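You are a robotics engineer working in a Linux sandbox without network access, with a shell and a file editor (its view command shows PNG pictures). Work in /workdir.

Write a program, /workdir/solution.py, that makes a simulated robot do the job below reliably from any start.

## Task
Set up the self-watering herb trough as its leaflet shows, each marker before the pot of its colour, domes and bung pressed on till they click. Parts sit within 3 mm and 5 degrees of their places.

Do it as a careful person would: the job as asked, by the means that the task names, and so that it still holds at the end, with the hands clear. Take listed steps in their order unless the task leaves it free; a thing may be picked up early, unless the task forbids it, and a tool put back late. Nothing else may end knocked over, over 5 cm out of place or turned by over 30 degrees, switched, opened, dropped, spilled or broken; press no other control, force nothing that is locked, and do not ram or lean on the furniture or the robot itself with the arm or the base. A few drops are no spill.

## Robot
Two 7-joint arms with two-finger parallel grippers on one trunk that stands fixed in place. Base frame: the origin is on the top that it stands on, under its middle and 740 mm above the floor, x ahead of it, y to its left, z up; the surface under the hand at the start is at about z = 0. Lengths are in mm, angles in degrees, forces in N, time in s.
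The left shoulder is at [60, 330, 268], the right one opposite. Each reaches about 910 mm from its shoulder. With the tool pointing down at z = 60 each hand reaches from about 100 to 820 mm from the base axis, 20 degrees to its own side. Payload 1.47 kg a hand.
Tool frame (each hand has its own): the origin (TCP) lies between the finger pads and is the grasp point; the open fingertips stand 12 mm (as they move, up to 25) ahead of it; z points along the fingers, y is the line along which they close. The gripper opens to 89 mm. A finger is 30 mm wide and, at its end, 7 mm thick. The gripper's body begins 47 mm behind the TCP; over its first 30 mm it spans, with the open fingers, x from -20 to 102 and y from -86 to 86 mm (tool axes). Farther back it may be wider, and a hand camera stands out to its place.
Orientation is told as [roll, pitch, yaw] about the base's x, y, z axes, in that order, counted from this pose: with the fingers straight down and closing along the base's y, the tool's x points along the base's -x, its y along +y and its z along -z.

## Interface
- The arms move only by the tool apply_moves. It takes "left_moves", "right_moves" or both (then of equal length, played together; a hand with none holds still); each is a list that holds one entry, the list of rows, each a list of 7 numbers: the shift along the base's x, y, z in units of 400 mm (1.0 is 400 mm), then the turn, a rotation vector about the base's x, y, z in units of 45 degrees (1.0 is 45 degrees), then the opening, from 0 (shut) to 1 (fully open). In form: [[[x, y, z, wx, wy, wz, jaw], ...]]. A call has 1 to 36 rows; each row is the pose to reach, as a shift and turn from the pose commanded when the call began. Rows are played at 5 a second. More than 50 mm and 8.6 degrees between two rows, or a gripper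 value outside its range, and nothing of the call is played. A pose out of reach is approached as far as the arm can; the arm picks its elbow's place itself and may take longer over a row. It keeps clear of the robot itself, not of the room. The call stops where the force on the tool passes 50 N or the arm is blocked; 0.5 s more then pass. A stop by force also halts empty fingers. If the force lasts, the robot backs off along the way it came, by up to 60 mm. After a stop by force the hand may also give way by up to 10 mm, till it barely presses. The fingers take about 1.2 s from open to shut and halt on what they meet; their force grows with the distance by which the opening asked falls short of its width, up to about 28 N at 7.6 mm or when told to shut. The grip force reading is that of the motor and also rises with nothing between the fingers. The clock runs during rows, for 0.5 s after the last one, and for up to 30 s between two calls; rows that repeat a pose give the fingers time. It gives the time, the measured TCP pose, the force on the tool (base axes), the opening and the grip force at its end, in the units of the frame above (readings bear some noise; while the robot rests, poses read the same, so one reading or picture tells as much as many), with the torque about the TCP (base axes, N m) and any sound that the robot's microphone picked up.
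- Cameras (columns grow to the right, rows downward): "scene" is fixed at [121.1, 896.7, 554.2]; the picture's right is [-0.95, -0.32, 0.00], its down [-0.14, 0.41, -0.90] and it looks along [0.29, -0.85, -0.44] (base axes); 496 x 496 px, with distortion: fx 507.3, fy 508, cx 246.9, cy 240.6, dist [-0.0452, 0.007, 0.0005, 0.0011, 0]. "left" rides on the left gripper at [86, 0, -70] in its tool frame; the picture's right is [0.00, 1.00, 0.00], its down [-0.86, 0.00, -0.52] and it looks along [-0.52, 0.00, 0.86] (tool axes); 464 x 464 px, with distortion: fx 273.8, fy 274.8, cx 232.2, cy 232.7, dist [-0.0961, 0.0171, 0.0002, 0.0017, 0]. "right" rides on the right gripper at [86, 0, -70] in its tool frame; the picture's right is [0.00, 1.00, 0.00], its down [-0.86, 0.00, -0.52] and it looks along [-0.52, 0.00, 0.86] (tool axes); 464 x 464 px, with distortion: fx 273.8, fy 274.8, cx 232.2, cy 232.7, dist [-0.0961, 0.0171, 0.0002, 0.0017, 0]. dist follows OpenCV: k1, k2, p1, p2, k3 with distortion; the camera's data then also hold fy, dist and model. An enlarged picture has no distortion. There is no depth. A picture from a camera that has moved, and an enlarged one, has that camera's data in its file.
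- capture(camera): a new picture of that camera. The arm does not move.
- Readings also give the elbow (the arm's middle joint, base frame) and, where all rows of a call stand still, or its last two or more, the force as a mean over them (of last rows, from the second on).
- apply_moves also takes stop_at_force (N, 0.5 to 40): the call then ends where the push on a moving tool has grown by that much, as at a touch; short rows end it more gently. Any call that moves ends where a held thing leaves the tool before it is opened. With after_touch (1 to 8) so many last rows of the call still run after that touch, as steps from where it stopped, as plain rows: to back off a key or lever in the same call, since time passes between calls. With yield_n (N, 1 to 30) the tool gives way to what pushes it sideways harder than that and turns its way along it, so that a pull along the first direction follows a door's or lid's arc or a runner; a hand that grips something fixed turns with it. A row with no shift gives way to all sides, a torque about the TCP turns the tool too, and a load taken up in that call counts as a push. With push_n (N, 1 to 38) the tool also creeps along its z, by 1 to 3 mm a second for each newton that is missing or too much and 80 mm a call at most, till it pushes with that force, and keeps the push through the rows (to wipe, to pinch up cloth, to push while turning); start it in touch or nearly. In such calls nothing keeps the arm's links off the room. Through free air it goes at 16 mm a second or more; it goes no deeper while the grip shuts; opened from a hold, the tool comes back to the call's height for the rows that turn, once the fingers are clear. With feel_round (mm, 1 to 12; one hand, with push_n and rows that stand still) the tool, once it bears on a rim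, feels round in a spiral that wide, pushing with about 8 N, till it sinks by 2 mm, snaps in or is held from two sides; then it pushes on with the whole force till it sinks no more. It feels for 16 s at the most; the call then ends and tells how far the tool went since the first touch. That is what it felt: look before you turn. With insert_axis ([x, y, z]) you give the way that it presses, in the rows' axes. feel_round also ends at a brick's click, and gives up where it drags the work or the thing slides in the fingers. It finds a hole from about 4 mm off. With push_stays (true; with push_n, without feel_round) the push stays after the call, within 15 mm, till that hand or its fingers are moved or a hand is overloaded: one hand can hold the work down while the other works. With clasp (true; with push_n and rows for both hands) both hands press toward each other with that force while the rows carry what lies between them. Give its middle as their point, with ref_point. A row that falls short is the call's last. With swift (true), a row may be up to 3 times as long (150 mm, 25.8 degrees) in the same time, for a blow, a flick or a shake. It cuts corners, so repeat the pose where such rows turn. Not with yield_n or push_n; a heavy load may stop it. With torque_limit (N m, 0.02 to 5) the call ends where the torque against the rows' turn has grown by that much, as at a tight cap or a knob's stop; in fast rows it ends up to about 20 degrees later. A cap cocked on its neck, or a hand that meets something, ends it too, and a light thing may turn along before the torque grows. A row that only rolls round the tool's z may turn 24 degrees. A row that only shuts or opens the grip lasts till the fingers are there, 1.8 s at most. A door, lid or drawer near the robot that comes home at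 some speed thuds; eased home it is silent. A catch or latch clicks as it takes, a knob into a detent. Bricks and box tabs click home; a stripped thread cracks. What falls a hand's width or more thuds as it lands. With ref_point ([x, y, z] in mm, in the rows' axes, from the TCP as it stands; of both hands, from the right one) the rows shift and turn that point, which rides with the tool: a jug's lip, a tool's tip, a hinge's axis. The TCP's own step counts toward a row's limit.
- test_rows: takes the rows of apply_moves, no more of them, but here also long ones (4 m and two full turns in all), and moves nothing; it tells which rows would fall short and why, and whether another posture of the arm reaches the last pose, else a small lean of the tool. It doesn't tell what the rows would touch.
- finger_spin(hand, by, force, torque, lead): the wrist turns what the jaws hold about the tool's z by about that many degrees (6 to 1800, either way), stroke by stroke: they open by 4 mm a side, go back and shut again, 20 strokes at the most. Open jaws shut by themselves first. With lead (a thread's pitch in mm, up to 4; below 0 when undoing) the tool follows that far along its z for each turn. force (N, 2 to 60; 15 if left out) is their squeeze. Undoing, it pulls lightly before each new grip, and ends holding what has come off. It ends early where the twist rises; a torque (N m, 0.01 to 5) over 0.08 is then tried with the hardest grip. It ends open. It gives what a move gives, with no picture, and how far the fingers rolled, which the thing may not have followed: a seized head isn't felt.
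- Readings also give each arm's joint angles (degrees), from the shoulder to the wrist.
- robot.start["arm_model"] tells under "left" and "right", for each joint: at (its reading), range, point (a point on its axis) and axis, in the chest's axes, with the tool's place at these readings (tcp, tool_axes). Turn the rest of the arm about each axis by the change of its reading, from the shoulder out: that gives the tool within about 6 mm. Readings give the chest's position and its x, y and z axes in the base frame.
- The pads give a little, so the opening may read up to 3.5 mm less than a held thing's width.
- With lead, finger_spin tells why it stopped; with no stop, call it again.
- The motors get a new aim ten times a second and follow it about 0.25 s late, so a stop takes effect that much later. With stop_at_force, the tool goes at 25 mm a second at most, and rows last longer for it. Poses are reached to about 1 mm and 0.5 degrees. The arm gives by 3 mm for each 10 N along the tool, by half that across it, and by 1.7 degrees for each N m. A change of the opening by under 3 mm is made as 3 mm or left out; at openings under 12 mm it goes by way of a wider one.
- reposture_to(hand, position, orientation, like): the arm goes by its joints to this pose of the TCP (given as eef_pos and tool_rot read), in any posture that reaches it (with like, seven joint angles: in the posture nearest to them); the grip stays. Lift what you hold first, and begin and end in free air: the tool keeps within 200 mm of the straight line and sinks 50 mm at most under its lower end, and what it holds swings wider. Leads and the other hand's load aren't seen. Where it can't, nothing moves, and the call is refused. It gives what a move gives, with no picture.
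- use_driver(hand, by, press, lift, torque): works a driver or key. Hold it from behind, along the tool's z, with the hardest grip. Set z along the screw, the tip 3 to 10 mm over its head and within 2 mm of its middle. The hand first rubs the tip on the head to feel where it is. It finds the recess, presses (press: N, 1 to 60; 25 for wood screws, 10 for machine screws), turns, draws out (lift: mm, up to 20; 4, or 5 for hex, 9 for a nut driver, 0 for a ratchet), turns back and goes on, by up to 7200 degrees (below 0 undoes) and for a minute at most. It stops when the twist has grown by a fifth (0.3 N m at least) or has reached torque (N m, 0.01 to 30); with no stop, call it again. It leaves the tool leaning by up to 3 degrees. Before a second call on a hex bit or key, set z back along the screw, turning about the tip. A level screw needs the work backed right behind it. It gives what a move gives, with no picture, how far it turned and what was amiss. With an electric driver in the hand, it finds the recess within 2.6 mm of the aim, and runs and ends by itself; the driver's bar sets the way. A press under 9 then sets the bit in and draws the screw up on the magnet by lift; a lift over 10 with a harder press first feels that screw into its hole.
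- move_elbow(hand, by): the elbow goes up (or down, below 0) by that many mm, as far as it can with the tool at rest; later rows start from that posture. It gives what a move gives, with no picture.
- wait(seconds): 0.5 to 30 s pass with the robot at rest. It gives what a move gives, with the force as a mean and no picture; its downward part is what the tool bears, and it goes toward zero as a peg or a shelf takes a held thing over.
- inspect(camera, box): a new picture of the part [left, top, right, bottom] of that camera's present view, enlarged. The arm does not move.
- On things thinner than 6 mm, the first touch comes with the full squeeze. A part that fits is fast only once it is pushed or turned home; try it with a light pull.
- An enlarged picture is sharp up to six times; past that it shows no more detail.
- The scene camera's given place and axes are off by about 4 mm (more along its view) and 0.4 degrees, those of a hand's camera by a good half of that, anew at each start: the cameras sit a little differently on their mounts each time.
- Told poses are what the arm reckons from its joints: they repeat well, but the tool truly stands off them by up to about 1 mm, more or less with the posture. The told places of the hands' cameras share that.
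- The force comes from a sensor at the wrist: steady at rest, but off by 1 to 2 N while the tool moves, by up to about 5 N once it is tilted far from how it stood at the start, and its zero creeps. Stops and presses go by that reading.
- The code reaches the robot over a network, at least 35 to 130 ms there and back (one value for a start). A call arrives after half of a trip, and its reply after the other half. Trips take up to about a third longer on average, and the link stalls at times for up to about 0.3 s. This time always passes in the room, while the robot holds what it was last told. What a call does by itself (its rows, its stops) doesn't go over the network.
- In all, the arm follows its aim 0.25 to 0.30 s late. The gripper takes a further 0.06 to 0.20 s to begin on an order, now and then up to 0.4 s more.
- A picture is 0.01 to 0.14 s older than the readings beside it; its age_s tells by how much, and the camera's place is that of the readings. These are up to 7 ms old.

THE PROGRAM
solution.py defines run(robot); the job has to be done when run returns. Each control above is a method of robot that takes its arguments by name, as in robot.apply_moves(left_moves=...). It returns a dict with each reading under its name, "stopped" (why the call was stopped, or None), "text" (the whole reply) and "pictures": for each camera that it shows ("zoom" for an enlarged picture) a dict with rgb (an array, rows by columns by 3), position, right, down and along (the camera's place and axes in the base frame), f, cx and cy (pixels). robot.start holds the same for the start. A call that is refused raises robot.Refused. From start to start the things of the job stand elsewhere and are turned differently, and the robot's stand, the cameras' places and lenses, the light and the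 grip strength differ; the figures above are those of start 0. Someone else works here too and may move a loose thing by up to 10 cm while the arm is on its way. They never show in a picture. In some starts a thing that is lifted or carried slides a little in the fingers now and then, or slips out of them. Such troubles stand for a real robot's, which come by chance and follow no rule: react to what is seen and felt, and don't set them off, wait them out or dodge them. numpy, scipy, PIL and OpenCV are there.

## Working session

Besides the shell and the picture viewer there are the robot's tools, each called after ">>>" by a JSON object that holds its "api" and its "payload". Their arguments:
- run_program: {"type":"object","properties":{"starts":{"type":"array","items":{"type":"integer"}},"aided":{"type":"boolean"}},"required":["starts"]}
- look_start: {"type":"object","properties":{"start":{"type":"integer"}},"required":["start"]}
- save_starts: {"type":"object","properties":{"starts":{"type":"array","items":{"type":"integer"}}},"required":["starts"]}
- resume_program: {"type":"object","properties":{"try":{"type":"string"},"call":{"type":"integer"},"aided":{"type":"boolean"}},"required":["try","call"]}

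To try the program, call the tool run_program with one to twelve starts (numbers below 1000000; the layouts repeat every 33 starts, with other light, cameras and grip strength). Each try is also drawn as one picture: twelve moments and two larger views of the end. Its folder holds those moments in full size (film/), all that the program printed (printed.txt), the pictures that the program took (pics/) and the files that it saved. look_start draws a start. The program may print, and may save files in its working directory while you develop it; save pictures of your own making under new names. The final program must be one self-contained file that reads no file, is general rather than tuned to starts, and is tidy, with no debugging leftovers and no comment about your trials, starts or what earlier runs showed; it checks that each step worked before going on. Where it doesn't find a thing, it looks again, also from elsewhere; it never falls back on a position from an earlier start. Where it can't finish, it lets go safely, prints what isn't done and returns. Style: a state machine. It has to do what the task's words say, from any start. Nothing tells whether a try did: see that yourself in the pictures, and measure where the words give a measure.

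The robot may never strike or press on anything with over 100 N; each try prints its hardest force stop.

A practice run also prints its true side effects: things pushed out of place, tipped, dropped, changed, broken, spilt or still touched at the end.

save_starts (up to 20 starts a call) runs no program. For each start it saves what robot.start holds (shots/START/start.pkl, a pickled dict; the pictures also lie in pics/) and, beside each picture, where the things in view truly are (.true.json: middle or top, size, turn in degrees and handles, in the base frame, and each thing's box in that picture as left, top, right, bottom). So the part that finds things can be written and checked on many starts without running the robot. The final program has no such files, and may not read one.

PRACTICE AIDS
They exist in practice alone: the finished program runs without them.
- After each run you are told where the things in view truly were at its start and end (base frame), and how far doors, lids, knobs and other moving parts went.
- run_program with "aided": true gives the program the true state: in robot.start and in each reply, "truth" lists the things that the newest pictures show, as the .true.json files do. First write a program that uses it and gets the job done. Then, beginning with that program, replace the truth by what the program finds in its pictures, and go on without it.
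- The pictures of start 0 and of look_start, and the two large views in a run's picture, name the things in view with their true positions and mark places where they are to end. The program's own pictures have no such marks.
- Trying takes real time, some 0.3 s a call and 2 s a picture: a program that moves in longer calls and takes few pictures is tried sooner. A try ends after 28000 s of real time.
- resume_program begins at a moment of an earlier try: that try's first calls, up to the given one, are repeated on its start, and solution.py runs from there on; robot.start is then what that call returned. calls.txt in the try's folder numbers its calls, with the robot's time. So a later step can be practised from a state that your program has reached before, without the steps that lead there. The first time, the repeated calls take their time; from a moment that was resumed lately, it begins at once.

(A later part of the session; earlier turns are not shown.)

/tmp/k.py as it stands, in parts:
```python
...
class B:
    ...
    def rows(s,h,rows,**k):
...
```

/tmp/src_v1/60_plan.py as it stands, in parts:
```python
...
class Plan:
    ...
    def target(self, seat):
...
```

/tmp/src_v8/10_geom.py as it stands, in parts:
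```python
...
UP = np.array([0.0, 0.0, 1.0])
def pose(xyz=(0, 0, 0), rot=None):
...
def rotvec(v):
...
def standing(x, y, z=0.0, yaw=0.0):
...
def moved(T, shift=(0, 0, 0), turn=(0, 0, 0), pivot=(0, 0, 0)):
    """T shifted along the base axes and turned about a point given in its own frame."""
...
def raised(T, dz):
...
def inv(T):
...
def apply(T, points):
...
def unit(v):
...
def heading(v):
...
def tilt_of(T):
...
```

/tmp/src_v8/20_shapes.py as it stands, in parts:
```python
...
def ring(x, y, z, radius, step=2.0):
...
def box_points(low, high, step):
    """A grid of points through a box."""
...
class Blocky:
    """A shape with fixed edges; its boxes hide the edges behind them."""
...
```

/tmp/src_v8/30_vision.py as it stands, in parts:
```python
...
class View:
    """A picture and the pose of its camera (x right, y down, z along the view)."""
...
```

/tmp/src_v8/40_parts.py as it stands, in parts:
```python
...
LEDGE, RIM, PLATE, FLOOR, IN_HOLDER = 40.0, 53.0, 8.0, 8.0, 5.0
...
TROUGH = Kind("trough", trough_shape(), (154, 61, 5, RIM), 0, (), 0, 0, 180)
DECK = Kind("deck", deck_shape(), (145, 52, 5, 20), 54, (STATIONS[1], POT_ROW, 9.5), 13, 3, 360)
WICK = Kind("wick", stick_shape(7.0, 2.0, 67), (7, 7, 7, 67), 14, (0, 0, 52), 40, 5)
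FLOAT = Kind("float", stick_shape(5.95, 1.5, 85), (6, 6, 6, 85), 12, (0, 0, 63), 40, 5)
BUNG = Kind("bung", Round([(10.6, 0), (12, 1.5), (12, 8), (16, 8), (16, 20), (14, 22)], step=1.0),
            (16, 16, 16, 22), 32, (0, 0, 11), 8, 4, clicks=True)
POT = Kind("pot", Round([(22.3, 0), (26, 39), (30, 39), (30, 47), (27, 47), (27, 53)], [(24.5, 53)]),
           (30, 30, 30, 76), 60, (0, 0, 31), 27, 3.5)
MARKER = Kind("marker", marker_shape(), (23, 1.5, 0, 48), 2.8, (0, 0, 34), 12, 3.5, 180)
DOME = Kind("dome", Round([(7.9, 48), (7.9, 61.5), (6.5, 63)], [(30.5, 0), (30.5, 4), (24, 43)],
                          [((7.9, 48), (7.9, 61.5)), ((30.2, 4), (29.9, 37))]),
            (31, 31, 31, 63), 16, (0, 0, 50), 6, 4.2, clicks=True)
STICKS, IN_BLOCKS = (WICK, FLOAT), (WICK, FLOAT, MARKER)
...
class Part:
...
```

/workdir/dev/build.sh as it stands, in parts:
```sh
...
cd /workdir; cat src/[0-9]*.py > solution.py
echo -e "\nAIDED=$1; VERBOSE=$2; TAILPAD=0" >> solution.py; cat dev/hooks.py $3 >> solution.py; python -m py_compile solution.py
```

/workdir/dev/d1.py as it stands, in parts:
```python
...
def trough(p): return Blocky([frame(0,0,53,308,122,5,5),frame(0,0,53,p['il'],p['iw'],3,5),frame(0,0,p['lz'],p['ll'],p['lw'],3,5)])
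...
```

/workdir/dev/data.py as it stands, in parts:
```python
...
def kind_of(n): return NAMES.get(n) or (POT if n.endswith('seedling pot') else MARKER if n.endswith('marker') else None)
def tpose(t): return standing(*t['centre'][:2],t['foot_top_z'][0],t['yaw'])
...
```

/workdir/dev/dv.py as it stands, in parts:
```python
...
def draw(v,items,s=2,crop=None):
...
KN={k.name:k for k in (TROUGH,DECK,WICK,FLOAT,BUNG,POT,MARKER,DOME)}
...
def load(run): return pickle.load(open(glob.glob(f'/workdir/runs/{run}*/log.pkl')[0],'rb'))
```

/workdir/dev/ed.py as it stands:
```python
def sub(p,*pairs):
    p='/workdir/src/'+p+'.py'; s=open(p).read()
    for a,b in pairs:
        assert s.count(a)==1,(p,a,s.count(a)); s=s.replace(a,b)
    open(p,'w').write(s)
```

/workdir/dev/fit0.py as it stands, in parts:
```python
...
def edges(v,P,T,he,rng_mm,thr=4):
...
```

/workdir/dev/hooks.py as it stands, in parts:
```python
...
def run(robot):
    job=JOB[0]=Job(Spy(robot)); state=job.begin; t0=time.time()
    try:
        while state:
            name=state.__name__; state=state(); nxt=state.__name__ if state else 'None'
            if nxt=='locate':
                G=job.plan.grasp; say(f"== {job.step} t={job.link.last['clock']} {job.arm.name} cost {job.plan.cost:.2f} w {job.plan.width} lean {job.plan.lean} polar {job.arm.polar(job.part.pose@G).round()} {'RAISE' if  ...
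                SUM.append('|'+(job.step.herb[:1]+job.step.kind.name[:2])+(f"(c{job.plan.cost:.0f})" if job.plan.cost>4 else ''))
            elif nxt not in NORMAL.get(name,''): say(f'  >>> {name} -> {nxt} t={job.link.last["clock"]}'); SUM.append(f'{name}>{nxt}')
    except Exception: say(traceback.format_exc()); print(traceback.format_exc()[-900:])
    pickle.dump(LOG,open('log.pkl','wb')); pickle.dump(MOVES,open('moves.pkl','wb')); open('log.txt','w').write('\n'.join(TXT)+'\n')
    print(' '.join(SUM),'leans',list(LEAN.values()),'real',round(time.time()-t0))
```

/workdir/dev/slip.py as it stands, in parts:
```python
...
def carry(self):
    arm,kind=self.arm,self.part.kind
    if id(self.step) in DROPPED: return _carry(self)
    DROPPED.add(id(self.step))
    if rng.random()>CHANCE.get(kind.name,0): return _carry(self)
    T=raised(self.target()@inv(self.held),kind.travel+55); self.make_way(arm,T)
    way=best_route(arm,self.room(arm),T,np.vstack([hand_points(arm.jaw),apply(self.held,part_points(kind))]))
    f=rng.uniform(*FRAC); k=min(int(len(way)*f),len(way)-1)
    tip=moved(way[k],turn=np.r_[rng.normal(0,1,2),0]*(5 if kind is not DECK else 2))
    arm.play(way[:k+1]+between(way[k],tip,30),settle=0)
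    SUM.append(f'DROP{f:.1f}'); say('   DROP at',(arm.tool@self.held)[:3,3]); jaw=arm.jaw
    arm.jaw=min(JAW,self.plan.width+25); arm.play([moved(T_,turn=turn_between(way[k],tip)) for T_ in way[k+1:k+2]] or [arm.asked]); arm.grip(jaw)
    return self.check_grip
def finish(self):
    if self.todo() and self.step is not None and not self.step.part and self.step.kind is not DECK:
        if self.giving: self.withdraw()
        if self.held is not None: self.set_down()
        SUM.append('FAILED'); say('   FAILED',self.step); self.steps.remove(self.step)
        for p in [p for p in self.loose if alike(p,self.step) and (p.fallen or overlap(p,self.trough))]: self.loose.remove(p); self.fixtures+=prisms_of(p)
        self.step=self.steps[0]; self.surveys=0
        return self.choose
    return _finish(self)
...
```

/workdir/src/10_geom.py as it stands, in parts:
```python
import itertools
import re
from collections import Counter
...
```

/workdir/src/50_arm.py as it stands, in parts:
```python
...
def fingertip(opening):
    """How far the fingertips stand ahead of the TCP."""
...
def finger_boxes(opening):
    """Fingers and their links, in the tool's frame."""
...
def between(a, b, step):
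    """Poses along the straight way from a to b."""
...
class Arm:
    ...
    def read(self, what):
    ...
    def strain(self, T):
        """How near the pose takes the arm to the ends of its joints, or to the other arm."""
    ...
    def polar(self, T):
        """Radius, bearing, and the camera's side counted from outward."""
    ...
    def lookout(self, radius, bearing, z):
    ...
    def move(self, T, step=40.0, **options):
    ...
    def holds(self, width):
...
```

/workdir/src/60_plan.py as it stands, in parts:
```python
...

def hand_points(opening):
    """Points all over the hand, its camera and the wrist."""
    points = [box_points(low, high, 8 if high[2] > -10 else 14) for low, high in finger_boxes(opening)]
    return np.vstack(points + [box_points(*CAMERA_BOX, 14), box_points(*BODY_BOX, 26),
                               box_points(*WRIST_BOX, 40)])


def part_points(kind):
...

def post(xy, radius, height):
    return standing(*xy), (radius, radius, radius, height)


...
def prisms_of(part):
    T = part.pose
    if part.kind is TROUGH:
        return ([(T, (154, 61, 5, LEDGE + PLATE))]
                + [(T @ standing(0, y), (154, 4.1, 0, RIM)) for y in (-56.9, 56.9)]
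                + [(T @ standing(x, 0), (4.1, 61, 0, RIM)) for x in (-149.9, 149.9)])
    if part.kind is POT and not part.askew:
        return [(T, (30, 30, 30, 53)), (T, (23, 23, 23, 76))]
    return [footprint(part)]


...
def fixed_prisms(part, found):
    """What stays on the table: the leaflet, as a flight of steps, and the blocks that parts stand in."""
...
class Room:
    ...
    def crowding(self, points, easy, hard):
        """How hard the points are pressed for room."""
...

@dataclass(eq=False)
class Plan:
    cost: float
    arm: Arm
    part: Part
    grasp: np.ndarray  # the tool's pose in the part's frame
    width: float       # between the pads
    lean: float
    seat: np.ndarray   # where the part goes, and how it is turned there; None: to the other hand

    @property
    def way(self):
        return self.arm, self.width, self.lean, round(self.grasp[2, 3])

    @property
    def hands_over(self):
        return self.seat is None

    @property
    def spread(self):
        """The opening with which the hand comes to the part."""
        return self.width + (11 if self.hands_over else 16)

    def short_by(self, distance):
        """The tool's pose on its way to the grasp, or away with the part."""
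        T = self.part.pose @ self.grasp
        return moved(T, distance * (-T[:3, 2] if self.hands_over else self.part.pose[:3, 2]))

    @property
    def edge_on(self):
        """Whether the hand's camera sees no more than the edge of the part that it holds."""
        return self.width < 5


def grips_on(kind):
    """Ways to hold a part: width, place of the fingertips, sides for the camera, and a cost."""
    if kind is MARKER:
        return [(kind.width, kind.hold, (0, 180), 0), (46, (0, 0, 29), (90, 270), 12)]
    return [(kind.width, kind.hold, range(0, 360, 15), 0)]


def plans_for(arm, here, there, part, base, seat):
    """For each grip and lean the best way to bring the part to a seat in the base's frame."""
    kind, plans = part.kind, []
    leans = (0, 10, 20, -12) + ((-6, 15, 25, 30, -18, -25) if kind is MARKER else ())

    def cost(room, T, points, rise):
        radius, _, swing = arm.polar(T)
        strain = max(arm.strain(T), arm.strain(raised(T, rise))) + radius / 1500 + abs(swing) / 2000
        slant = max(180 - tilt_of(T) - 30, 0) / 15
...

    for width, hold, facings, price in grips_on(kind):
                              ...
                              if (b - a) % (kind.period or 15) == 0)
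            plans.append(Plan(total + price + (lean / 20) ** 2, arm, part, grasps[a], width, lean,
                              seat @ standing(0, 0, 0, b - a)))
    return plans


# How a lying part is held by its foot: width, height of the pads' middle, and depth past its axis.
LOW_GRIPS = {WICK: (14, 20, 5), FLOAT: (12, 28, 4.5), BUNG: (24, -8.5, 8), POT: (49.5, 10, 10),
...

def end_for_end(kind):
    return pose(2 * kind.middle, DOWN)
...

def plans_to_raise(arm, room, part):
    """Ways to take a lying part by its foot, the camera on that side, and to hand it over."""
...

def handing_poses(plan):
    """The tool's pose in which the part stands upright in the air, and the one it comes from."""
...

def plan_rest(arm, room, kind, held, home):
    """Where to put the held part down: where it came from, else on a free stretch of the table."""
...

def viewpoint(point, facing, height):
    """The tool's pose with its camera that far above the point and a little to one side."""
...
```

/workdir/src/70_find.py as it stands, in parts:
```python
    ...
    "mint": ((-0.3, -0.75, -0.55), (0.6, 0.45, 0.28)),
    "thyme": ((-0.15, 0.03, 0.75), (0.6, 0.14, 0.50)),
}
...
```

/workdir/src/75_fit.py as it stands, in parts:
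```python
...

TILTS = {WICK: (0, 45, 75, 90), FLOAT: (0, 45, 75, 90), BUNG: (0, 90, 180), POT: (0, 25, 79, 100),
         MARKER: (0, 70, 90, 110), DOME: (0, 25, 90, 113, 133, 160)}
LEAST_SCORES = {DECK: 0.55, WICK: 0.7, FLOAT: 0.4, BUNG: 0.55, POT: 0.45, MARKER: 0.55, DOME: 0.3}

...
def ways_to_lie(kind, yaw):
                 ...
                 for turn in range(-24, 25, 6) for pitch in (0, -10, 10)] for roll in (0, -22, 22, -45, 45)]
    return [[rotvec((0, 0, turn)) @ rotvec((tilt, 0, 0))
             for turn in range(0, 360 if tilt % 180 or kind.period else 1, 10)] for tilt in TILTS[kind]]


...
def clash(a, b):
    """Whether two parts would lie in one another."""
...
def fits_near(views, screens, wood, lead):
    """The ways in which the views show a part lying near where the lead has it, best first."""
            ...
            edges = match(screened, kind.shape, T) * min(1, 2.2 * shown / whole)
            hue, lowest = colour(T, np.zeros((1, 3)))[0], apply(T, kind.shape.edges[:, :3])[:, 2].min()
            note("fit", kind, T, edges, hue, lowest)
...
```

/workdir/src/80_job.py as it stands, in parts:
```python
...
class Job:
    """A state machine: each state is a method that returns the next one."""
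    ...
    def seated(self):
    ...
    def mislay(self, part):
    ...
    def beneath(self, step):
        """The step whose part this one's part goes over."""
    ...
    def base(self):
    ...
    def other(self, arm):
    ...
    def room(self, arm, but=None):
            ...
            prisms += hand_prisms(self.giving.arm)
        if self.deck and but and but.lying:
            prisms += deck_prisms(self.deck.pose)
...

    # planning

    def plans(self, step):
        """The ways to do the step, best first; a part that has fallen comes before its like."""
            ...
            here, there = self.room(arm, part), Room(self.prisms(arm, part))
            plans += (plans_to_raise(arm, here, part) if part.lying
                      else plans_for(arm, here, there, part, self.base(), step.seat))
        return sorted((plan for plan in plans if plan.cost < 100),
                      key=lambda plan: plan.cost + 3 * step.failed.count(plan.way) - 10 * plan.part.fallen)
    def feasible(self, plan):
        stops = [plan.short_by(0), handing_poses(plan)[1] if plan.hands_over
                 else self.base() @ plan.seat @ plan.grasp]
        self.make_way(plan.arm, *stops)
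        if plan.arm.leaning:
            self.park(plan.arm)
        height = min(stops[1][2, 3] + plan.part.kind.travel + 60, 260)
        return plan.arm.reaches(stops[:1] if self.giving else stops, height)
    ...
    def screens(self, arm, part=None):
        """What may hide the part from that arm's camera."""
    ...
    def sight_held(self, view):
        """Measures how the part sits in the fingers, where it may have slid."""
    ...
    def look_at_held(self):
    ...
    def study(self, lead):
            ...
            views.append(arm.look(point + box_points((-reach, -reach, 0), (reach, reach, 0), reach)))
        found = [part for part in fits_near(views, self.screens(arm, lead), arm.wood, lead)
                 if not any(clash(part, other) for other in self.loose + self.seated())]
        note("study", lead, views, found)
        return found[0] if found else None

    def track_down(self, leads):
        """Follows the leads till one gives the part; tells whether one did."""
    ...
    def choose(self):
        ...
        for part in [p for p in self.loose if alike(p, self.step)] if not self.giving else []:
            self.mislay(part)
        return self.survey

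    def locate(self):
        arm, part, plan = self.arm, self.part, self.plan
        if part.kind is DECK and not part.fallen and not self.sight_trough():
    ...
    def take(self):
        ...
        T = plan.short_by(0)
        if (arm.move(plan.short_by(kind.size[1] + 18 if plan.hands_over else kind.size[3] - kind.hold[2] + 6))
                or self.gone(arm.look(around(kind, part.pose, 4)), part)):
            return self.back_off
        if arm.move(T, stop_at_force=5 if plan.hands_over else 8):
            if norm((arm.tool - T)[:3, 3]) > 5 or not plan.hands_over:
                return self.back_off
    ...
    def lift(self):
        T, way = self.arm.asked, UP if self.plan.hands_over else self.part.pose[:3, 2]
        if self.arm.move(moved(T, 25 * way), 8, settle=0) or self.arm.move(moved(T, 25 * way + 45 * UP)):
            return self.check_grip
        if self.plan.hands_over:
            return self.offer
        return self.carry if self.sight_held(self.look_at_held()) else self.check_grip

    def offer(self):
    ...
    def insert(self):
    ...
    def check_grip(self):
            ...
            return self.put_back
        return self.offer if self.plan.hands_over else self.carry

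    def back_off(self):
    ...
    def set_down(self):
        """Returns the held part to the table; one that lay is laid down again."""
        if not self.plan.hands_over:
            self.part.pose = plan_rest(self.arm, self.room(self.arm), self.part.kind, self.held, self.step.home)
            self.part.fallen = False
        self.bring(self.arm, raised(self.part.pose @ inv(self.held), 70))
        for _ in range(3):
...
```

```bash
cd /workdir; cat > dev/ovs.py <<'E'
# usage: ovs.py run n n run2 n ... -> /tmp/a.png ; tiles keep their aspect, packed in rows
import sys,cv2,numpy as np
H=340; W=2040; rows=[[]]
for a in sys.argv[1:]:
    if not a.isdigit(): r=a; continue
    im=cv2.imread(f'/workdir/runs/{r}/ov_{int(a):03d}.jpg'); im=cv2.resize(im,(H*im.shape[1]//im.shape[0],H))
    if sum(i.shape[1] for i in rows[-1])+im.shape[1]>W: rows.append([])
    rows[-1].append(im)
w=max(sum(i.shape[1] for i in r) for r in rows)
cv2.imwrite('/tmp/a.png',np.vstack([np.pad(np.hstack(r),((0,0),(0,w-sum(i.shape[1] for i in r)),(0,0))) for r in rows]))
E
python dev/ovs.py 034_start0 34 60 86 034_start3 32 98 114; grep -B14 'study marker #86' runs/034_start0/log.txt | grep ' fit' | cut -c1-100;  grep -B24 'study marker #98' runs/034_start3/log.txt | grep ' fit' | cut -c1-100; grep -B24 'study dome #114' runs/034_start3/log.txt | grep ' fit' | cut -c1-100
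```

```text
     fit marker [ 200.7 -218.1   -5.4] tilt 6 e 0.45 hue 0.06 low -28.8
     fit marker [ 200.7 -218.1   -5.4] tilt 6 e 0.45 hue 0.06 low -28.8
     fit marker [ 221.9 -248.3   11.1] tilt 85 e 0.86 hue 0.06 low 1.0
     fit marker [ 222.2 -248.    11.5] tilt 84 e 0.77 hue 0.06 low 2.9
     fit marker [ 222.5 -247.6   12.4] tilt 80 e 0.68 hue 0.06 low 6.2
     fit marker [ 221.9 -248.3   11.1] tilt 86 e 0.86 hue 0.06 low 1.0
     fit marker [ 221.9 -248.3   11.1] tilt 86 e 0.86 hue 0.06 low 1.0
     fit marker [ 221.9 -248.3   11.1] tilt 86 e 0.86 hue 0.06 low 1.1
     fit marker [ 221.7 -248.3   10.6] tilt 87 e 0.84 hue 0.06 low 1.7
     fit marker [ 221.6 -247.9    9.8] tilt 94 e 0.68 hue 0.06 low 3.3
     fit marker [ 221.2 -247.6    7.2] tilt 102 e 0.57 hue 0.06 low 0.4
     fit marker [339.7  63.8 124.9] tilt 70 e 0.44 hue 0.26 low 114.7
     fit marker [299.3  11.8  73.9] tilt 14 e 0.42 hue 0.45 low 50.8
     fit marker [329.1 111.2  82.1] tilt 2 e 0.40 hue 0.36 low 58.6
     fit marker [329.  111.6  80.3] tilt 2 e 0.41 hue 0.35 low 56.8
     fit marker [329.6 112.3  76.2] tilt 8 e 0.38 hue 0.31 low 52.5
     fit marker [331.7  88.  101.4] tilt 67 e 0.44 hue 0.36 low 91.0
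     fit marker [331.7  88.1 101.2] tilt 68 e 0.44 hue 0.36 low 91.1
     fit marker [364.4  85.6  71.5] tilt 83 e 0.48 hue 0.21 low 67.3
     fit dome [ 372.1 -564.8   71.9] tilt 5 e 0.46 hue 0.17 low 37.8
     fit dome [ 379.2 -568.9   69.1] tilt 19 e 0.42 hue 0.17 low 29.3
     fit dome [ 359.7 -570.7   56.7] tilt 28 e 0.38 hue 0.02 low 14.7
     fit dome [ 379.4 -569.4   71.5] tilt 17 e 0.42 hue 0.16 low 32.5
     fit dome [ 369.3 -569.5   15.7] tilt 172 e 0.54 hue 0.04 low -16.4
     fit dome [ 368.7 -570.    15.7] tilt 171 e 0.55 hue 0.04 low -16.4
     fit dome [ 367.2 -567.8   14.6] tilt 173 e 0.71 hue 0.04 low -17.4
```

View /tmp/a.png

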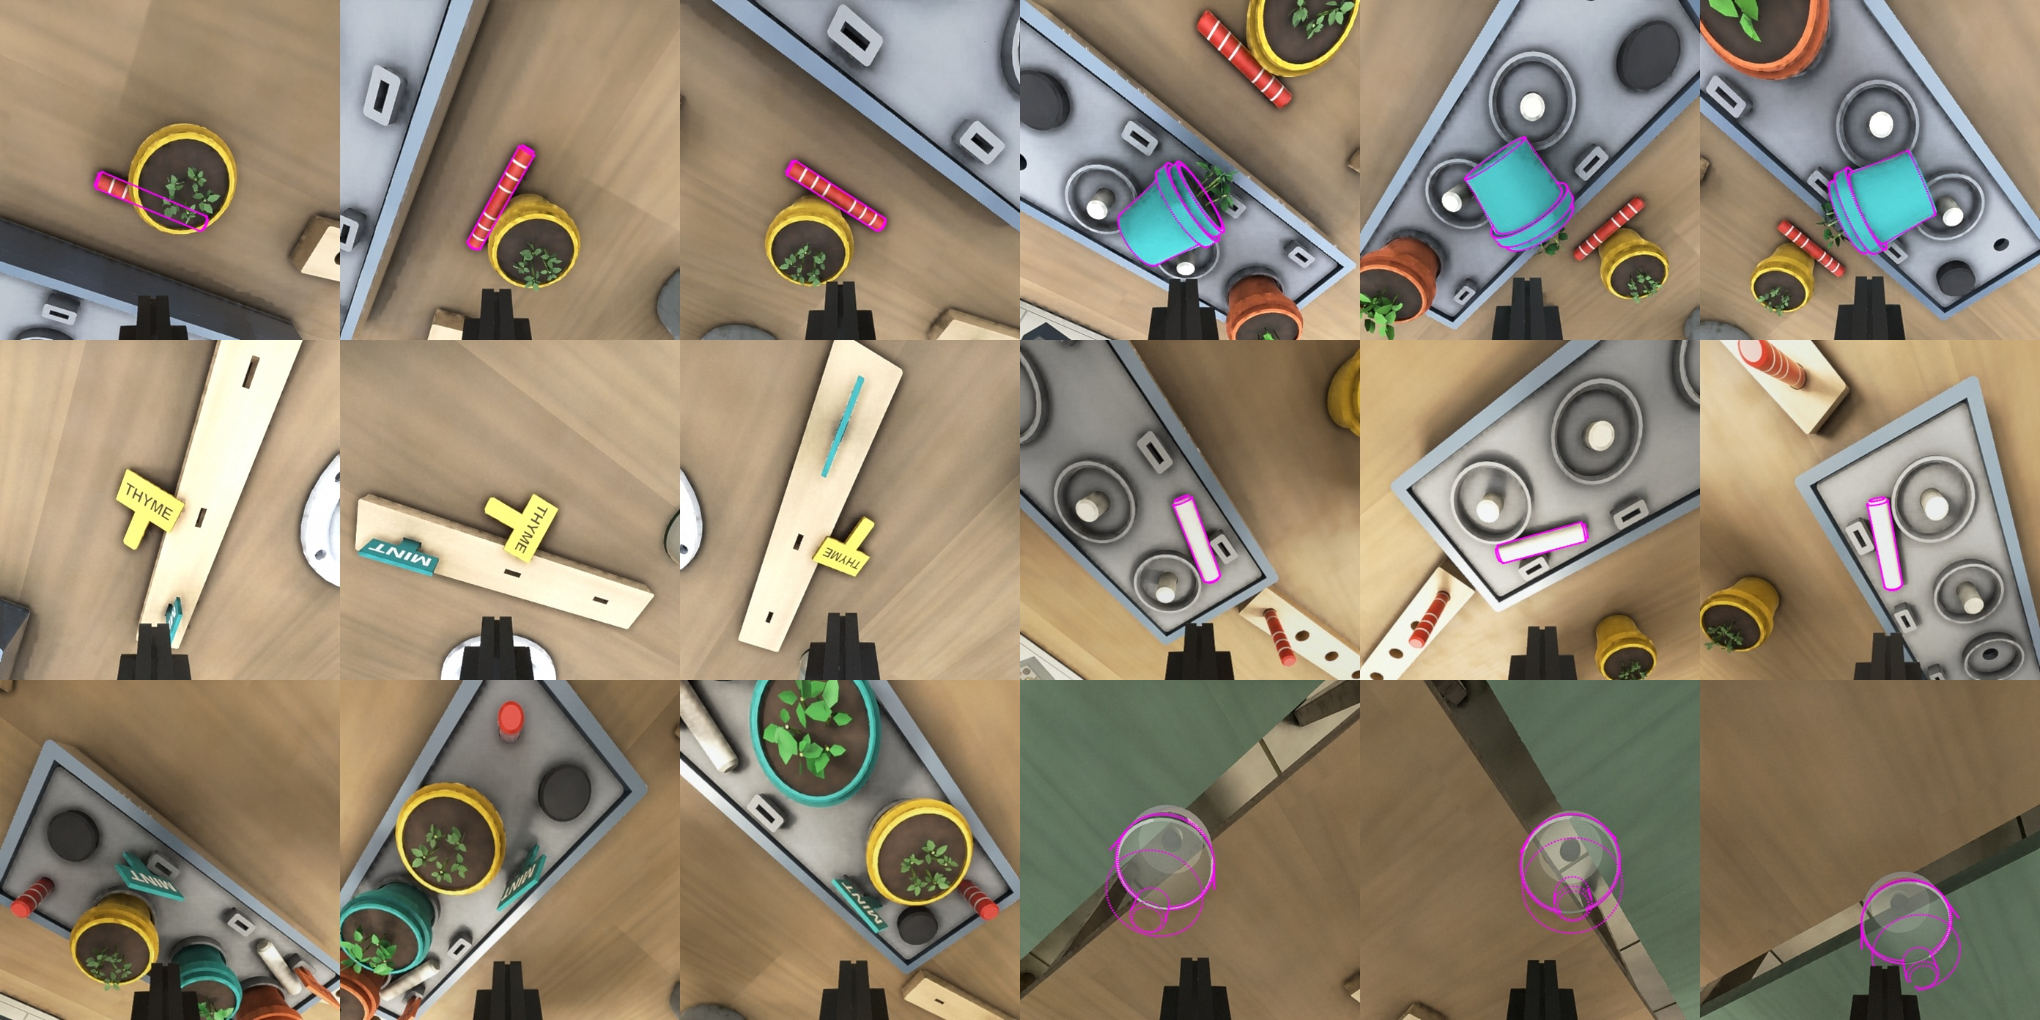

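```bash
cd /workdir; python - <<'E'
import sys; sys.path.insert(0,'dev')
from ed import sub
p='src/60_plan.py'; s=open(p).read()
a=s.index('@dataclass(eq=False)\nclass Plan'); b=s.index('def grips_on(')
s=s[:a]+'''@dataclass(eq=False)
class Plan:
    cost: float
    arm: Arm
    part: Part
    grasp: np.ndarray        # the tool's pose in the part's frame
    width: float             # between the pads
    spread: float            # the opening with which the hand comes to the part
    lean: float              # of the tool against the part's axis
    seat: np.ndarray = None  # where the part goes, and how it is turned there
    hands_over: bool = False

    @property
    def way(self):
        return self.arm, self.width, round(self.lean / 5), round(self.grasp[2, 3] / 3)

    @property
    def rescue(self):
        """Whether the part is only picked up, to be handed over or laid aside."""
        return self.seat is None

    @property
    def edge_on(self):
        """Whether the hand's camera sees no more than the edge of the part that it holds."""
        return self.width < 5

    def short_by(self, distance):
        """The tool's pose on its way to the grasp."""
        T = self.part.pose @ self.grasp
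        return moved(T, distance * (-T[:3, 2] if self.rescue else self.part.pose[:3, 2]))


'''+s[b:]
s=s.replace("""            plans.append(Plan(total + price + (lean / 20) ** 2, arm, part, grasps[a], width, lean,
                              seat""","""            plans.append(Plan(total + price + (lean / 20) ** 2, arm, part, grasps[a], width, width + 16, lean,
                              seat""")
a=s.index('# How a lying part is held by its foot'); b=s.index('def end_for_end')
s=s[:a]+'''# How a fallen part may be pinched: the part's axis along which the fingers close (ACROSS: any but z),
# the width and the height there, how far the fingertips go past, and whether its top stays free.
X, Y, Z, ACROSS = range(4)
PINCHES = {
    DECK: [],
    WICK: [(ACROSS, 14, z, 5, True) for z in (20, 8, -4)] + [(Z, 67, 33.5, 5, False)],
    FLOAT: [(ACROSS, 12, z, 4.5, True) for z in (28, 12, -4)],
    BUNG: [(ACROSS, 24, -8.5, 8, True), (ACROSS, 32, 15, 7, False), (Z, 22, 11, 7, False)],
    POT: [(ACROSS, 49.5, 10, 10, True), (ACROSS, 60, 43, 10, False)],
    MARKER: [(X, 12, 9, 3.5, True), (X, 46, 37, 3.5, False), (Z, 48, 24, 3.5, False), (Y, 2.8, 37, 2, False)],
    DOME: [(ACROSS, 60, 15, 10, True), (ACROSS, 16, 62, 6, False)],
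}


'''+s[b:]
a=s.index('def plans_to_raise'); b=s.index('def handing_poses')
s=s[:a]+'''def pinches_on(arm, part):
    """All the pinches from about above, priced without regard to reach and room."""
    kind = part.kind
    ends = [part.pose] + [part.pose @ end_for_end(kind)] * (kind in STICKS)
    for T, (rank, (axis, width, height, depth, by_foot)) in itertools.product(ends, enumerate(PINCHES[kind])):
        lines = ([T[:3, :3] @ rotvec((0, 0, heading(T[2]) + turn))[:, 1] for turn in range(0, 360, 12)]
                 if axis == ACROSS else [T[:3, axis], -T[:3, axis]])
        for y, pitch in itertools.product([y for y in lines if abs(y[2]) < 0.65], range(-40, 41, 10)):
            z = rotvec(y * pitch) @ unit(y * y[2] - UP)
            x = np.cross(y, z)
            lean = heading((-z @ T[:3, 2], -x @ T[:3, 2]))
            hands_over = by_foot and 77 < lean < 113
            price = rank + 10 * (1 + z[2]) + (((lean - 90) / 25) ** 2 if hands_over else 9)
            for slide, less, play in itertools.product((0,) if by_foot else (0, -10, 10), (0, 2.5), (11, 6)):
                tcp = apply(T, UP * height) + slide * x + (depth - less - fingertip(width)) * z
                yield Plan(price + abs(slide) / 5 + less + (11 - play) / 2, arm, part,
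                           inv(part.pose) @ pose(tcp, np.c_[x, y, z]), width, width + play, lean, None, hands_over)


def plans_to_rescue(arm, room, part):
    """The best few ways to pick up a fallen part; held by its foot, it can be handed over upright."""
    best = {}
    for plan in sorted(pinches_on(arm, part), key=lambda plan: plan.cost):
        if sum(other.cost < plan.cost for other in best.values()) >= 6:
            break
        T = plan.short_by(0)
        plan.cost += max(arm.strain(T), arm.strain(plan.short_by(65)))
        if plan.cost < 100:
            plan.cost += 3 * room.crowding(apply(T, hand_points(plan.spread) - 3.5 * UP), 9, 1.2)
            best[plan.way] = min(plan, best.get(plan.way, plan), key=lambda plan: plan.cost)
    return list(best.values())


def way_out(room, plan):
    """The direction in which a fallen part is lifted: up, or aslant from under something."""
    points = np.vstack([apply(plan.short_by(0), hand_points(plan.width)),
                        apply(plan.part.pose, part_points(plan.part.kind))])
    ways = [UP] + [rotvec((0, 0, turn)) @ unit(np.array([1, 0, 1])) for turn in range(0, 360, 30)]
    return min(ways, key=lambda way: sum(room.crowding(points + d * way, 4, 0.3) for d in (10, 25)) - 9 * way[2])


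'''+s[b:]
a=s.index('def plan_rest'); b=s.index('def viewpoint')
s=s[:a]+'''def plan_rest(arm, room, plan, held, home):
    """Where to put the held part down: where it stood, else on a free stretch of the table."""
    kind, hand, options = plan.part.kind, hand_points(plan.width + 8), []
    ground = np.vstack([ring(0, 0, 10, radius, 12)[:, :3] for radius in (20, 45, 70)])
    spots = [standing(*arm.lookout(radius, bearing, 0)[:2, 3]) for radius in (260, 340, 420)
             for bearing in range(-60, 31, 15)]
    spots = sorted(((20 + room.crowding(apply(T, ground), 60, 0.3), T) for T in spots), key=lambda s: s[0])[:3]
    attitudes = [(0, np.eye(4))]
    if plan.rescue:
        turned = [pose(rot=rotvec(plan.short_by(0)[:3, 1] * turn) @ plan.part.pose[:3, :3]) @ pose(-kind.middle)
                  for turn in range(-80, 81, 20)]
        attitudes = [(((tilt_of(T) - 90) / 20) ** 2, raised(T, -lowest_of(kind, T))) for T in turned]
    else:
        spots.append((0, home))
    for (cost, spot), (price, attitude), yaw in itertools.product(spots, attitudes, range(0, 360, kind.period or 45)):
        T = spot @ standing(0, 0, 0, yaw) @ attitude
        tool = T @ inv(held)
        cost += price + arm.strain(tool) + 5 * (1 + tool[2, 2])
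        options.append((cost + room.crowding(apply(tool, hand - 3.5 * UP), 14, 0.3), T))
    return min(options, key=lambda option: option[0])[1]


'''+s[b:]
open(p,'w').write(s)
sub('60_plan',
('''def hand_points(opening):
    """Points all over the hand, its camera and the wrist."""
    points = [box_points(low, high, 8 if high[2] > -10 else 14) for low, high in finger_boxes(opening)]
''','''@functools.cache
def hand_points(opening):
    """Points all over the hand, its camera and the wrist."""
    points = [box_points(low, high, 5 if low[2] > -5 else 8 if high[2] > -10 else 14)
              for low, high in finger_boxes(opening)]
'''),
("def post(xy,",'''def lowest_of(kind, T):
    return apply(T, kind.shape.edges[:, :3])[:, 2].min()


def post(xy,'''),
("(154, 61, 5, LEDGE + PLATE))]","(154, 61, 5, LEDGE + PLATE - 1))]"))
sub('10_geom',("import itertools\n","import functools\nimport itertools\n"))
sub('70_find',('"thyme": ((-0.15, 0.03, 0.75), (0.6, 0.14, 0.50))','"thyme": ((-0.05, -0.01, 0.72), (0.62, 0.19, 0.47))'))
sub('75_fit',
("""TILTS = {WICK: (0, 45, 75, 90), FLOAT: (0, 45, 75, 90), BUNG: (0, 90, 180), POT: (0, 25, 79, 100),
         MARKER: (0, 70, 90, 110), DOME: (0, 25, 90, 113, 133, 160)}
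""","""TILTS = {WICK: (0, 45, 75, 90), FLOAT: (0, 45, 75, 90), BUNG: (0, 25, 90, 155, 180), POT: (0, 25, 55, 79, 100),
         MARKER: (0, 35, 70, 90, 110, 150), DOME: (0, 25, 60, 90, 113, 133, 160)}
MARKER_ROLLS = ((45, 90), (80, 35), (80, -35), (80, 62), (80, -62), (65, 90), (90, 90), (120, 90))
"""),
("""    return [[rotvec((0, 0, turn)) @ rotvec((tilt, 0, 0))
             for turn in range(0, 360 if tilt % 180 or kind.period else 1, 10)] for tilt in TILTS[kind]]
""","""    leans = [(tilt, 0) for tilt in TILTS[kind]] + list(MARKER_ROLLS) * (kind is MARKER)
    return [[rotvec((0, 0, turn)) @ rotvec((tilt, 0, 0)) @ rotvec((0, 0, roll))
             for turn in range(0, 360 if tilt % 180 or kind.period else 1, 10)] for tilt, roll in leans]
"""),
("apply(T, kind.shape.edges[:, :3])[:, 2].min()","lowest_of(kind, T)"))
sub('80_job',
("if self.deck and but and but.lying:","if self.deck and but and but.fallen:"),
("""            plans += (plans_to_raise(arm, here, part) if part.lying
                      else plans_for(arm, here, there, part, self.base(), step.seat))
""","""            direct = [] if part.lying else plans_for(arm, here, there, part, self.base(), step.seat)
            plans += direct
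            if part.fallen and not self.giving and all(plan.cost > 100 for plan in direct):
                plans += plans_to_rescue(arm, here, part)
"""),
("""        stops = [plan.short_by(0), handing_poses(plan)[1] if plan.hands_over
                 else self.base() @ plan.seat @ plan.grasp]
""","""        stops = [plan.short_by(0)]
        if plan.hands_over:
            stops.append(handing_poses(plan)[1])
        elif not plan.rescue:
            stops.append(self.base() @ plan.seat @ plan.grasp)
"""),
("min(stops[1][2, 3] + plan","min(stops[-1][2, 3] + plan"),
("""        found = [part for part in fits_near(views, self.screens(arm, lead), arm.wood, lead)
                 if not any(clash(part, other) for other in self.loose + self.seated())]
""","""        found = [part for part in fits_near(views, self.screens(arm, lead), arm.wood, lead)
                 if self.room(arm, part).crowding(apply(part.pose, kind.shape.edges[:, :3]), 10, 0)
                 and not any(clash(part, other) for other in self.loose + self.seated())]
"""),
("""            self.mislay(part)
        return self.survey

    def locate""","""            self.mislay(part)
            self.step.tries += 2 * part.fallen
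        return self.survey

    def locate"""),
("arm.move(plan.short_by(kind.size[1] + 18 if plan.hands_over else","arm.move(plan.short_by(45 if plan.rescue else"),
("stop_at_force=5 if plan.hands_over else 8","stop_at_force=5 if plan.rescue else 8"),
("> 5 or not plan.hands_over:","> 5 or not plan.rescue:"),
("""        T, way = self.arm.asked, UP if self.plan.hands_over else self.part.pose[:3, 2]
""","""        T, way = self.arm.asked, self.part.pose[:3, 2]
        if self.plan.rescue:
            way = way_out(self.room(self.arm, self.part), self.plan)
"""),
("""        if self.plan.hands_over:
            return self.offer
        return self.carry if self.sight_held(self.look_at_held()) else self.check_grip
""","""        if self.plan.rescue or self.sight_held(self.look_at_held()):
            return self.onward()
        return self.check_grip

    def lay_aside(self):
        \"\"\"Lays a fallen part where there is room to take it by its foot.\"\"\"
        self.set_down()
        self.loose.remove(self.part)
        return self.choose if self.track_down([self.part]) else self.survey
"""),
("""        return self.offer if self.plan.hands_over else self.carry
""","""        return self.onward()
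"""),
("""    # planning
""","""    def onward(self):
        \"\"\"The state that takes the held part where its plan has it go.\"\"\"
        return self.offer if self.plan.hands_over else self.lay_aside if self.plan.rescue else self.carry

    # planning
"""),
("""        \"\"\"Returns the held part to the table; one that lay is laid down again.\"\"\"
        if not self.plan.hands_over:
            self.part.pose = plan_rest(self.arm, self.room(self.arm), self.part.kind, self.held, self.step.home)
            self.part.fallen = False
""","""        \"\"\"Puts the held part on the table; one that lay is laid down.\"\"\"
        self.part.pose = plan_rest(self.arm, self.room(self.arm), self.plan, self.held, self.step.home)
        self.part.fallen = self.plan.rescue
"""))
s=open('dev/hooks.py').read()
s=s.replace("{'RAISE' if job.plan.hands_over else job.arm.polar(job.target()@G).round()}","{'RAISE' if job.plan.hands_over else 'ASIDE' if job.plan.rescue else job.arm.polar(job.target()@G).round()} sp {job.plan.spread} G {G[:3,3]} slant {180-tilt_of(job.part.pose@G):.0f}").replace("lean {job.plan.lean} ","lean {job.plan.lean:.0f} ")
open('dev/hooks.py','w').write(s)
s=open('dev/slip.py').read()
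s=s.replace("    arm.play(way[:k+1]+between(way[k],tip,30),settle=0)\n","    if arm.play(way[:k+1]+between(way[k],tip,30),settle=0): return self.check_grip\n")
s=s.replace("self.steps.remove(self.step)\n","self.steps=[s for s in self.steps if s is not self.step and self.beneath(s) is not self.step or s.kind is POT and s is not self.step]\n").replace("TRIES=7","TRIES=8")
open('dev/slip.py','w').write(s)
E
cat > /tmp/t6.py <<'E'
import sys; sys.path.insert(0,"/workdir/dev")
from fall import *
def scene(run,n,start):
    l=[l for l in load(run) if l['tag']=='study' and l['n']==n][0]
    class R: pass
    R.start=pickle.load(open(f'shots/{start}/start.pkl','rb'))
    J=Job(R); k=KN[l['kind']]; lead=Part(k,l['lead'],l['herb'])
    st=shot_truth(start); tr=[t for t in st if t['name']=='stoneware trough'][0]
    J.trough=Part(TROUGH,standing(*tr['centre'][:2],0,tr['yaw'])); J.steps[0].part=Part(DECK,J.trough.pose@J.steps[0].seat)
    P=[Part(kind_of(t['name']),tpose(t)) for t in st if kind_of(t['name']) in IN_BLOCKS]
    for p in P: J.fixtures+=fixed_prisms(p,P)
    for t in l['truth']:
        kk=kind_of(t['name'])
        if kk and kk not in(TROUGH,DECK) and t['tilt']<10: J.loose.append(Part(kk,tpose(t)))
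    V=[View(p,c,[(Blocky([],[(a-.3,b+.3) for a,b in s]),t) for s,t in sc]) for p,c,sc in l['views']]
    c=time.time()
    if l['found']: part=Part(k,l['found'][0],l['herb'],True)
    else:
        F=[p for p in fits_near(V,J.screens(J.arms[0],lead),l['wood'],lead) if not any(clash(p,o) for o in J.loose)]
        if not F: return print(run,n,'not found')
        part=F[0]
    print(run,n,k.name,part.middle,round(tilt_of(part.pose)),round(time.time()-c)); J.loose.append(part); c=time.time()
    P=sorted((p for arm in J.arms for p in plans_to_rescue(arm,J.room(arm,part),part)),key=lambda p:p.cost)
    for p in P[:3]: print('   ',p.arm.name,round(p.cost,1),p.width,p.spread,round(p.lean),p.hands_over,p.grasp[:3,3],round(180-tilt_of(p.short_by(0))),way_out(J.room(p.arm,part),p))
    p=P[0]; T=plan_rest(p.arm,J.room(p.arm,part),p,inv(p.grasp),None); print('    rest',T[:3,3],round(tilt_of(T)),round(180-tilt_of(T@p.grasp)),'t',round(time.time()-c))
for a in [('034_start0',34,0),('034_start0',60,0),('034_start0',86,0),('034_start3',32,3),('034_start3',98,3),('034_start3',49,3),('034_start3',89,3),('034_start0',102,0),('033_start32',28,32)]: scene(*a)
E
export OMP_NUM_THREADS=1 OPENBLAS_NUM_THREADS=1; python /tmp/t6.py; cat dev/findtest.py
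```

```text
034_start0 34 float [221.23   7.82   6.27] 90 0
    left 3.5 12 23 100 True [-2.13 20.5  92.81] 10 [0.61 0.35 0.71]
    left 3.7 12 23 90 True [-2.17 20.85 89.17] 0 [0.61 0.35 0.71]
    right 4.5 12 23 100 True [-2.13 20.5  92.81] 10 [0.61 0.35 0.71]
    rest [242.74 460.72   5.93] 90 10 t 20
034_start0 60 pot [318.58  19.37  76.97] 89 0
    left 10.0 60 71 89 False [ 0.58 10.89 43.21] 0 [0. 0. 1.]
    right 10.0 60 71 -89 False [ 0.58 10.89 43.21] 0 [0. 0. 1.]
    right 10.0 60 71 89 False [ 0.58 10.89 43.21] 0 [0. 0. 1.]
    rest [347.25 385.16  29.23] 89 0 t 3
034_start0 86 marker [ 221.93 -248.28   10.06] 85 74
    right 6.7 12 18 85 True [-0.   21.88 10.92] 23 [0. 0. 1.]
    left 7.1 12 18 85 True [-0.   21.88 10.92] 23 [0. 0. 1.]
    right 7.8 12 23 95 True [-0.   24.37  6.88] 25 [0. 0. 1.]
    rest [ 464.99 -414.9     8.14] 85 23 t 3
034_start3 32 wick [314.74 172.36  54.83] 89 0
    left 5.6 14 25 89 True [ 0.47 22.98  8.24] 0 [0. 0. 1.]
    left 6.3 14 25 79 True [ 0.46 22.59 12.23] 10 [0. 0. 1.]
    left 6.9 14 25 89 True [ 0.47 22.98 -3.76] 0 [0. 0. 1.]
    rest [470.44 298.     6.98] 89 0 t 14
034_start3 98 marker [300.91  28.43  91.6 ] 120 116
    right 12.3 48 59 177 False [18.19 -7.36 24.  ] 30 [0. 0. 1.]
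    right 12.3 48 59 -177 False [18.19 -7.36 24.  ] 30 [0. 0. 1.]
    right 12.4 48 59 -178 False [ 16.63 -10.41  24.  ] 31 [0. 0. 1.]
    rest [ 281.42 -439.38   42.08] 120 30 t 4
034_start3 49 bung [ 427.37 -342.94   16.01] 90 0
    right 0.5 24 35 80 True [ 0.2  17.08 -5.45] 10 [0. 0. 1.]
    right 1.3 24 35 90 True [ 0.2  17.35 -8.46] 0 [0. 0. 1.]
    left 2.9 24 35 80 True [ 3.74 16.67 -5.44] 16 [0. 0. 1.]
    rest [ 287.42 -449.16   15.98] 90 10 t 2
034_start3 89 marker [ 360.12 -260.95    1.71] 89 0
    left 2.1 12 23 89 True [ 0.   21.96  9.28] 0 [0. 0. 1.]
    right 3.8 12 23 89 True [ 0.   21.96  9.28] 0 [0. 0. 1.]
    left 5.0 12 23 99 True [ 0.   24.14  5.06] 10 [0. 0. 1.]
    rest [487.19 449.58   1.4 ] 89 0 t 1
034_start0 102 dome [429.76 140.56  25.8 ] 132 0
    right 9.5 60 71 132 False [-1.07  8.01  7.68] 9 [0.61 0.35 0.71]
    left 9.5 60 71 132 False [-1.07  8.01  7.68] 9 [0.61 0.35 0.71]
    left 9.5 60 71 134 False [-2.63  7.38  7.4 ] 18 [0.61 0.35 0.71]
    rest [ 412.72 -301.35   30.63] 92 41 t 5
033_start32 28 wick [490.68 -40.83   7.06] 90 0
    right 0.2 14 25 90 True [  0.89 -20.47  47.04] 0 [0. 0. 1.]
    left 0.3 14 25 90 True [  0.89 -20.47  20.04] 0 [0. 0. 1.]
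    right 0.3 14 25 90 True [  0.89 -20.47  20.04] 0 [0. 0. 1.]
    rest [ 470.45 -471.98    7.  ] 90 0 t 1
import sys,time; sys.path.insert(0,'/workdir/dev')
import dv
from data import *
C=[]
dv.note=lambda tag,kind,herb,T,c,e: C.append((kind,herb,T,c,e))
ORDER=[(TROUGH,'',1),(DECK,'',1),(LEAFLET,'',1)]+[(POT,h,1) for h in HERBS]+[(DOME,'',3),(FLOAT,'',1),(BUNG,'',1)]+[(MARKER,h,1) for h in HERBS]+[(WICK,'',3)]
ST={}
for a in sys.argv[1:]:
    V,tr=survey_data(a) if '/' in a else shot_data(int(a))
    t0=time.time(); ch=Chart(V,np.array([(60,330),(60,-330),(0,0)])); taken=[]; out=[]
    for kind,herb,n in ORDER:
        C.clear(); f=ch.find(kind,herb,n,taken); taken+=f
        tt=[tpose(t) for t in tr if (kind_of(t['name']) is kind or kind is LEAFLET and 'leaflet' in t['name']) and herb in t['name']]
        st=ST.setdefault(kind.name+' '+herb,([],[],[]))
        for _,_,T,c,e in C:
            if not tt: continue
            d=min(gap(T,t) for t in tt)
            if d<8: st[0].append((c,e)); st[2].append(d)
            elif d>20 and len(tt)>=n: st[1].append((c*e,c,e,a[-7:],T[:2,3].round()))
        if kind is LEAFLET and not tt: out.append(f"leaflet? {[(p.pose[:2,3].round(),round(yaw_of(p.pose))) for p in f]} {np.array(sorted([c[3:] for c in C],key=lambda x:-x[0]*x[1])[:2]).ravel()}"); continue
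        for t in tt:
            m=[p for p in f if gap(p.pose,t)<8 and (not kind.period or abs(wrap(yaw_of(p.pose)-yaw_of(t),kind.period))<8)]
            if not m: out.append(f"MISS {herb} {kind.name} {t[:2,3]} {yaw_of(t):.0f} got {[(p.pose[:2,3].round(),round(yaw_of(p.pose))) for p in f]}")
    print(a[-12:],round(time.time()-t0,1),len(taken),*out,flush=True)
for k,(g,b,d) in ST.items():
    if g: print(f"{k:13s} true colour {np.min(g,0)[0]:.2f}/{np.median(g,0)[0]:.2f} edges {np.min(g,0)[1]:.2f}/{np.median(g,0)[1]:.2f} prod {np.prod(g,1).min():.2f} err {np.median(d):.1f}/{max(d):.1f} | false",*[f"{x[1]:.2f}x{x[2]:.2f}@{x[3]}{x[4]}" for x in sorted(b,key=lambda x:-x[0])[:2]])
```

```bash
cd /workdir; cp /tmp/t6.py dev/rescuetest.py; export OMP_NUM_THREADS=1 OPENBLAS_NUM_THREADS=1; (python dev/findtest.py runs/014_start* > /tmp/o_f.txt 2>&1 &) ; cat > /tmp/t8.py <<'E'
exec(open('/tmp/t6.py').read().split("for a in [(")[0].replace("        part=F[0]\n","""        part=F[0]
        cv2.imwrite('/tmp/a.png',np.hstack([draw(v,[(k.shape,part.pose)],1) for v in V]))
        print([t for t in l['truth'] if 'marker' in t['name']])
"""))
dv.note=lambda tag,*a: tag=='fit' and a[2]*(.5+a[3])>.42 and print(apply(a[1],a[0].middle),round(tilt_of(a[1])),np.round(a[2:],2))
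scene('034_start3',98,3)
E
python /tmp/t8.py; sleep 20; cat /tmp/o_f.txt
```

```text
[302.77  15.78  97.85] 75 [ 0.67  0.35 77.62]
[300.91  28.43  91.6 ] 120 [ 0.72  0.33 61.4 ]
[302.77  15.78  97.85] 75 [ 0.67  0.35 77.62]
[301.87  17.53  95.09] 78 [ 0.7   0.3  74.31]
[302.46  22.98  92.74] 74 [ 0.5   0.43 72.95]
[298.83  24.39  85.93] 89 [ 0.71  0.24 63.92]
[328.59 118.86  93.46] 40 [ 0.46  0.53 73.03]
[{'name': 'basil marker', 'centre': [301.0, 187.0, 72.0], 'size': [46.0, 3.0, 48.0], 'yaw': -91.0, 'tilt': 0, 'foot_top_z': [48.0, 96.0]}, {'name': 'mint marker', 'centre': [305.0, 19.0, 71.0], 'size': [46.0, 3.0, 48.0], 'yaw': -86.0, 'tilt': 32, 'foot_top_z': [38.0, 103.0]}, {'name': 'thyme marker', 'centre': [281.0, -237.0, 29.0], 'size': [46.0, 3.0, 48.0], 'yaw': -77.0, 'tilt': 6, 'foot_top_z': [5.0, 53.0]}]
034_start3 98 marker [300.91  28.43  91.6 ] 120 130
    right 12.3 48 59 177 False [18.19 -7.36 24.  ] 30 [0. 0. 1.]
    right 12.3 48 59 -177 False [18.19 -7.36 24.  ] 30 [0. 0. 1.]
    right 12.4 48 59 -178 False [ 16.63 -10.41  24.  ] 31 [0. 0. 1.]
    rest [ 281.42 -439.38   42.08] 120 30 t 3
/014_start34 9.2 17
/014_start35 9.6 17 leaflet? [(array([595., -77.]), -90)] [0.56 0.74 0.46 0.46]
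/014_start37 8.5 17 leaflet? [(array([ 651., -212.]), -90)] [0.62 0.94 0.18 0.13]
/014_start38 8.9 17
/014_start39 9.0 17 leaflet? [(array([ 592., -208.]), -92)] [0.58 0.83 0.24 0.1 ]
/014_start40 9.4 17 leaflet? [(array([598.,   5.]), -89)] [0.5  0.74 0.51 0.46]
trough        true colour 0.63/0.74 edges 0.79/0.81 prod 0.51 err 0.7/1.1 | false 0.46x0.42@start39[ 178. -154.] 0.28x0.49@start40[190.  26.]
deck          true colour 0.93/0.93 edges 0.78/0.81 prod 0.72 err 0.8/1.6 | false 0.31x0.10@start40[505.  63.] 0.29x0.11@start34[484.  92.]
leaflet       true colour 0.51/0.52 edges 0.75/0.77 prod 0.38 err 2.9/3.6 | false 0.47x0.47@start34[644. 177.] 0.39x0.46@start38[644.  19.]
pot basil     true colour 0.51/0.57 edges 0.64/0.68 prod 0.34 err 0.7/1.9 | false 0.18x0.15@start37[ 278. -638.] 0.20x0.12@start39[ 221. -555.]
pot mint      true colour 0.44/0.61 edges 0.68/0.73 prod 0.30 err 0.8/2.0 | false 0.15x0.14@start40[ 235. -230.] 0.16x0.11@start39[ 237. -403.]
pot thyme     true colour 0.51/0.53 edges 0.66/0.71 prod 0.36 err 0.8/1.3 | false 0.19x0.10@start39[ 228. -476.] 0.18x0.09@start39[ 181. -472.]
dome          true colour 0.78/0.89 edges 0.30/0.40 prod 0.26 err 0.8/2.6 | false 0.11x0.14@start35[ 267. -342.] 0.11x0.14@start38[ 230. -312.]
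float         true colour 0.58/0.67 edges 0.50/0.64 prod 0.32 err 0.8/1.3 | false 0.14x0.25@start34[ 280. -323.] 0.16x0.14@start40[ 235. -392.]
bung          true colour 0.93/0.96 edges 0.74/0.80 prod 0.68 err 0.5/1.4 | false 0.12x0.12@start40[674. 294.] 0.11x0.12@start40[665. 238.]
marker basil  true colour 0.71/0.79 edges 0.46/0.51 prod 0.35 err 0.8/2.4 | false
marker mint   true colour 0.37/0.70 edges 0.38/0.46 prod 0.14 err 1.0/2.6 | false
marker thyme  true colour 0.58/0.77 edges 0.35/0.44 prod 0.20 err 0.7/2.4 | false
wick          true colour 0.65/0.91 edges 0.40/0.51 prod 0.26 err 0.7/1.8 | false 0.56x0.18@start38[647. 551.] 0.53x0.13@start38[733. 195.]
```

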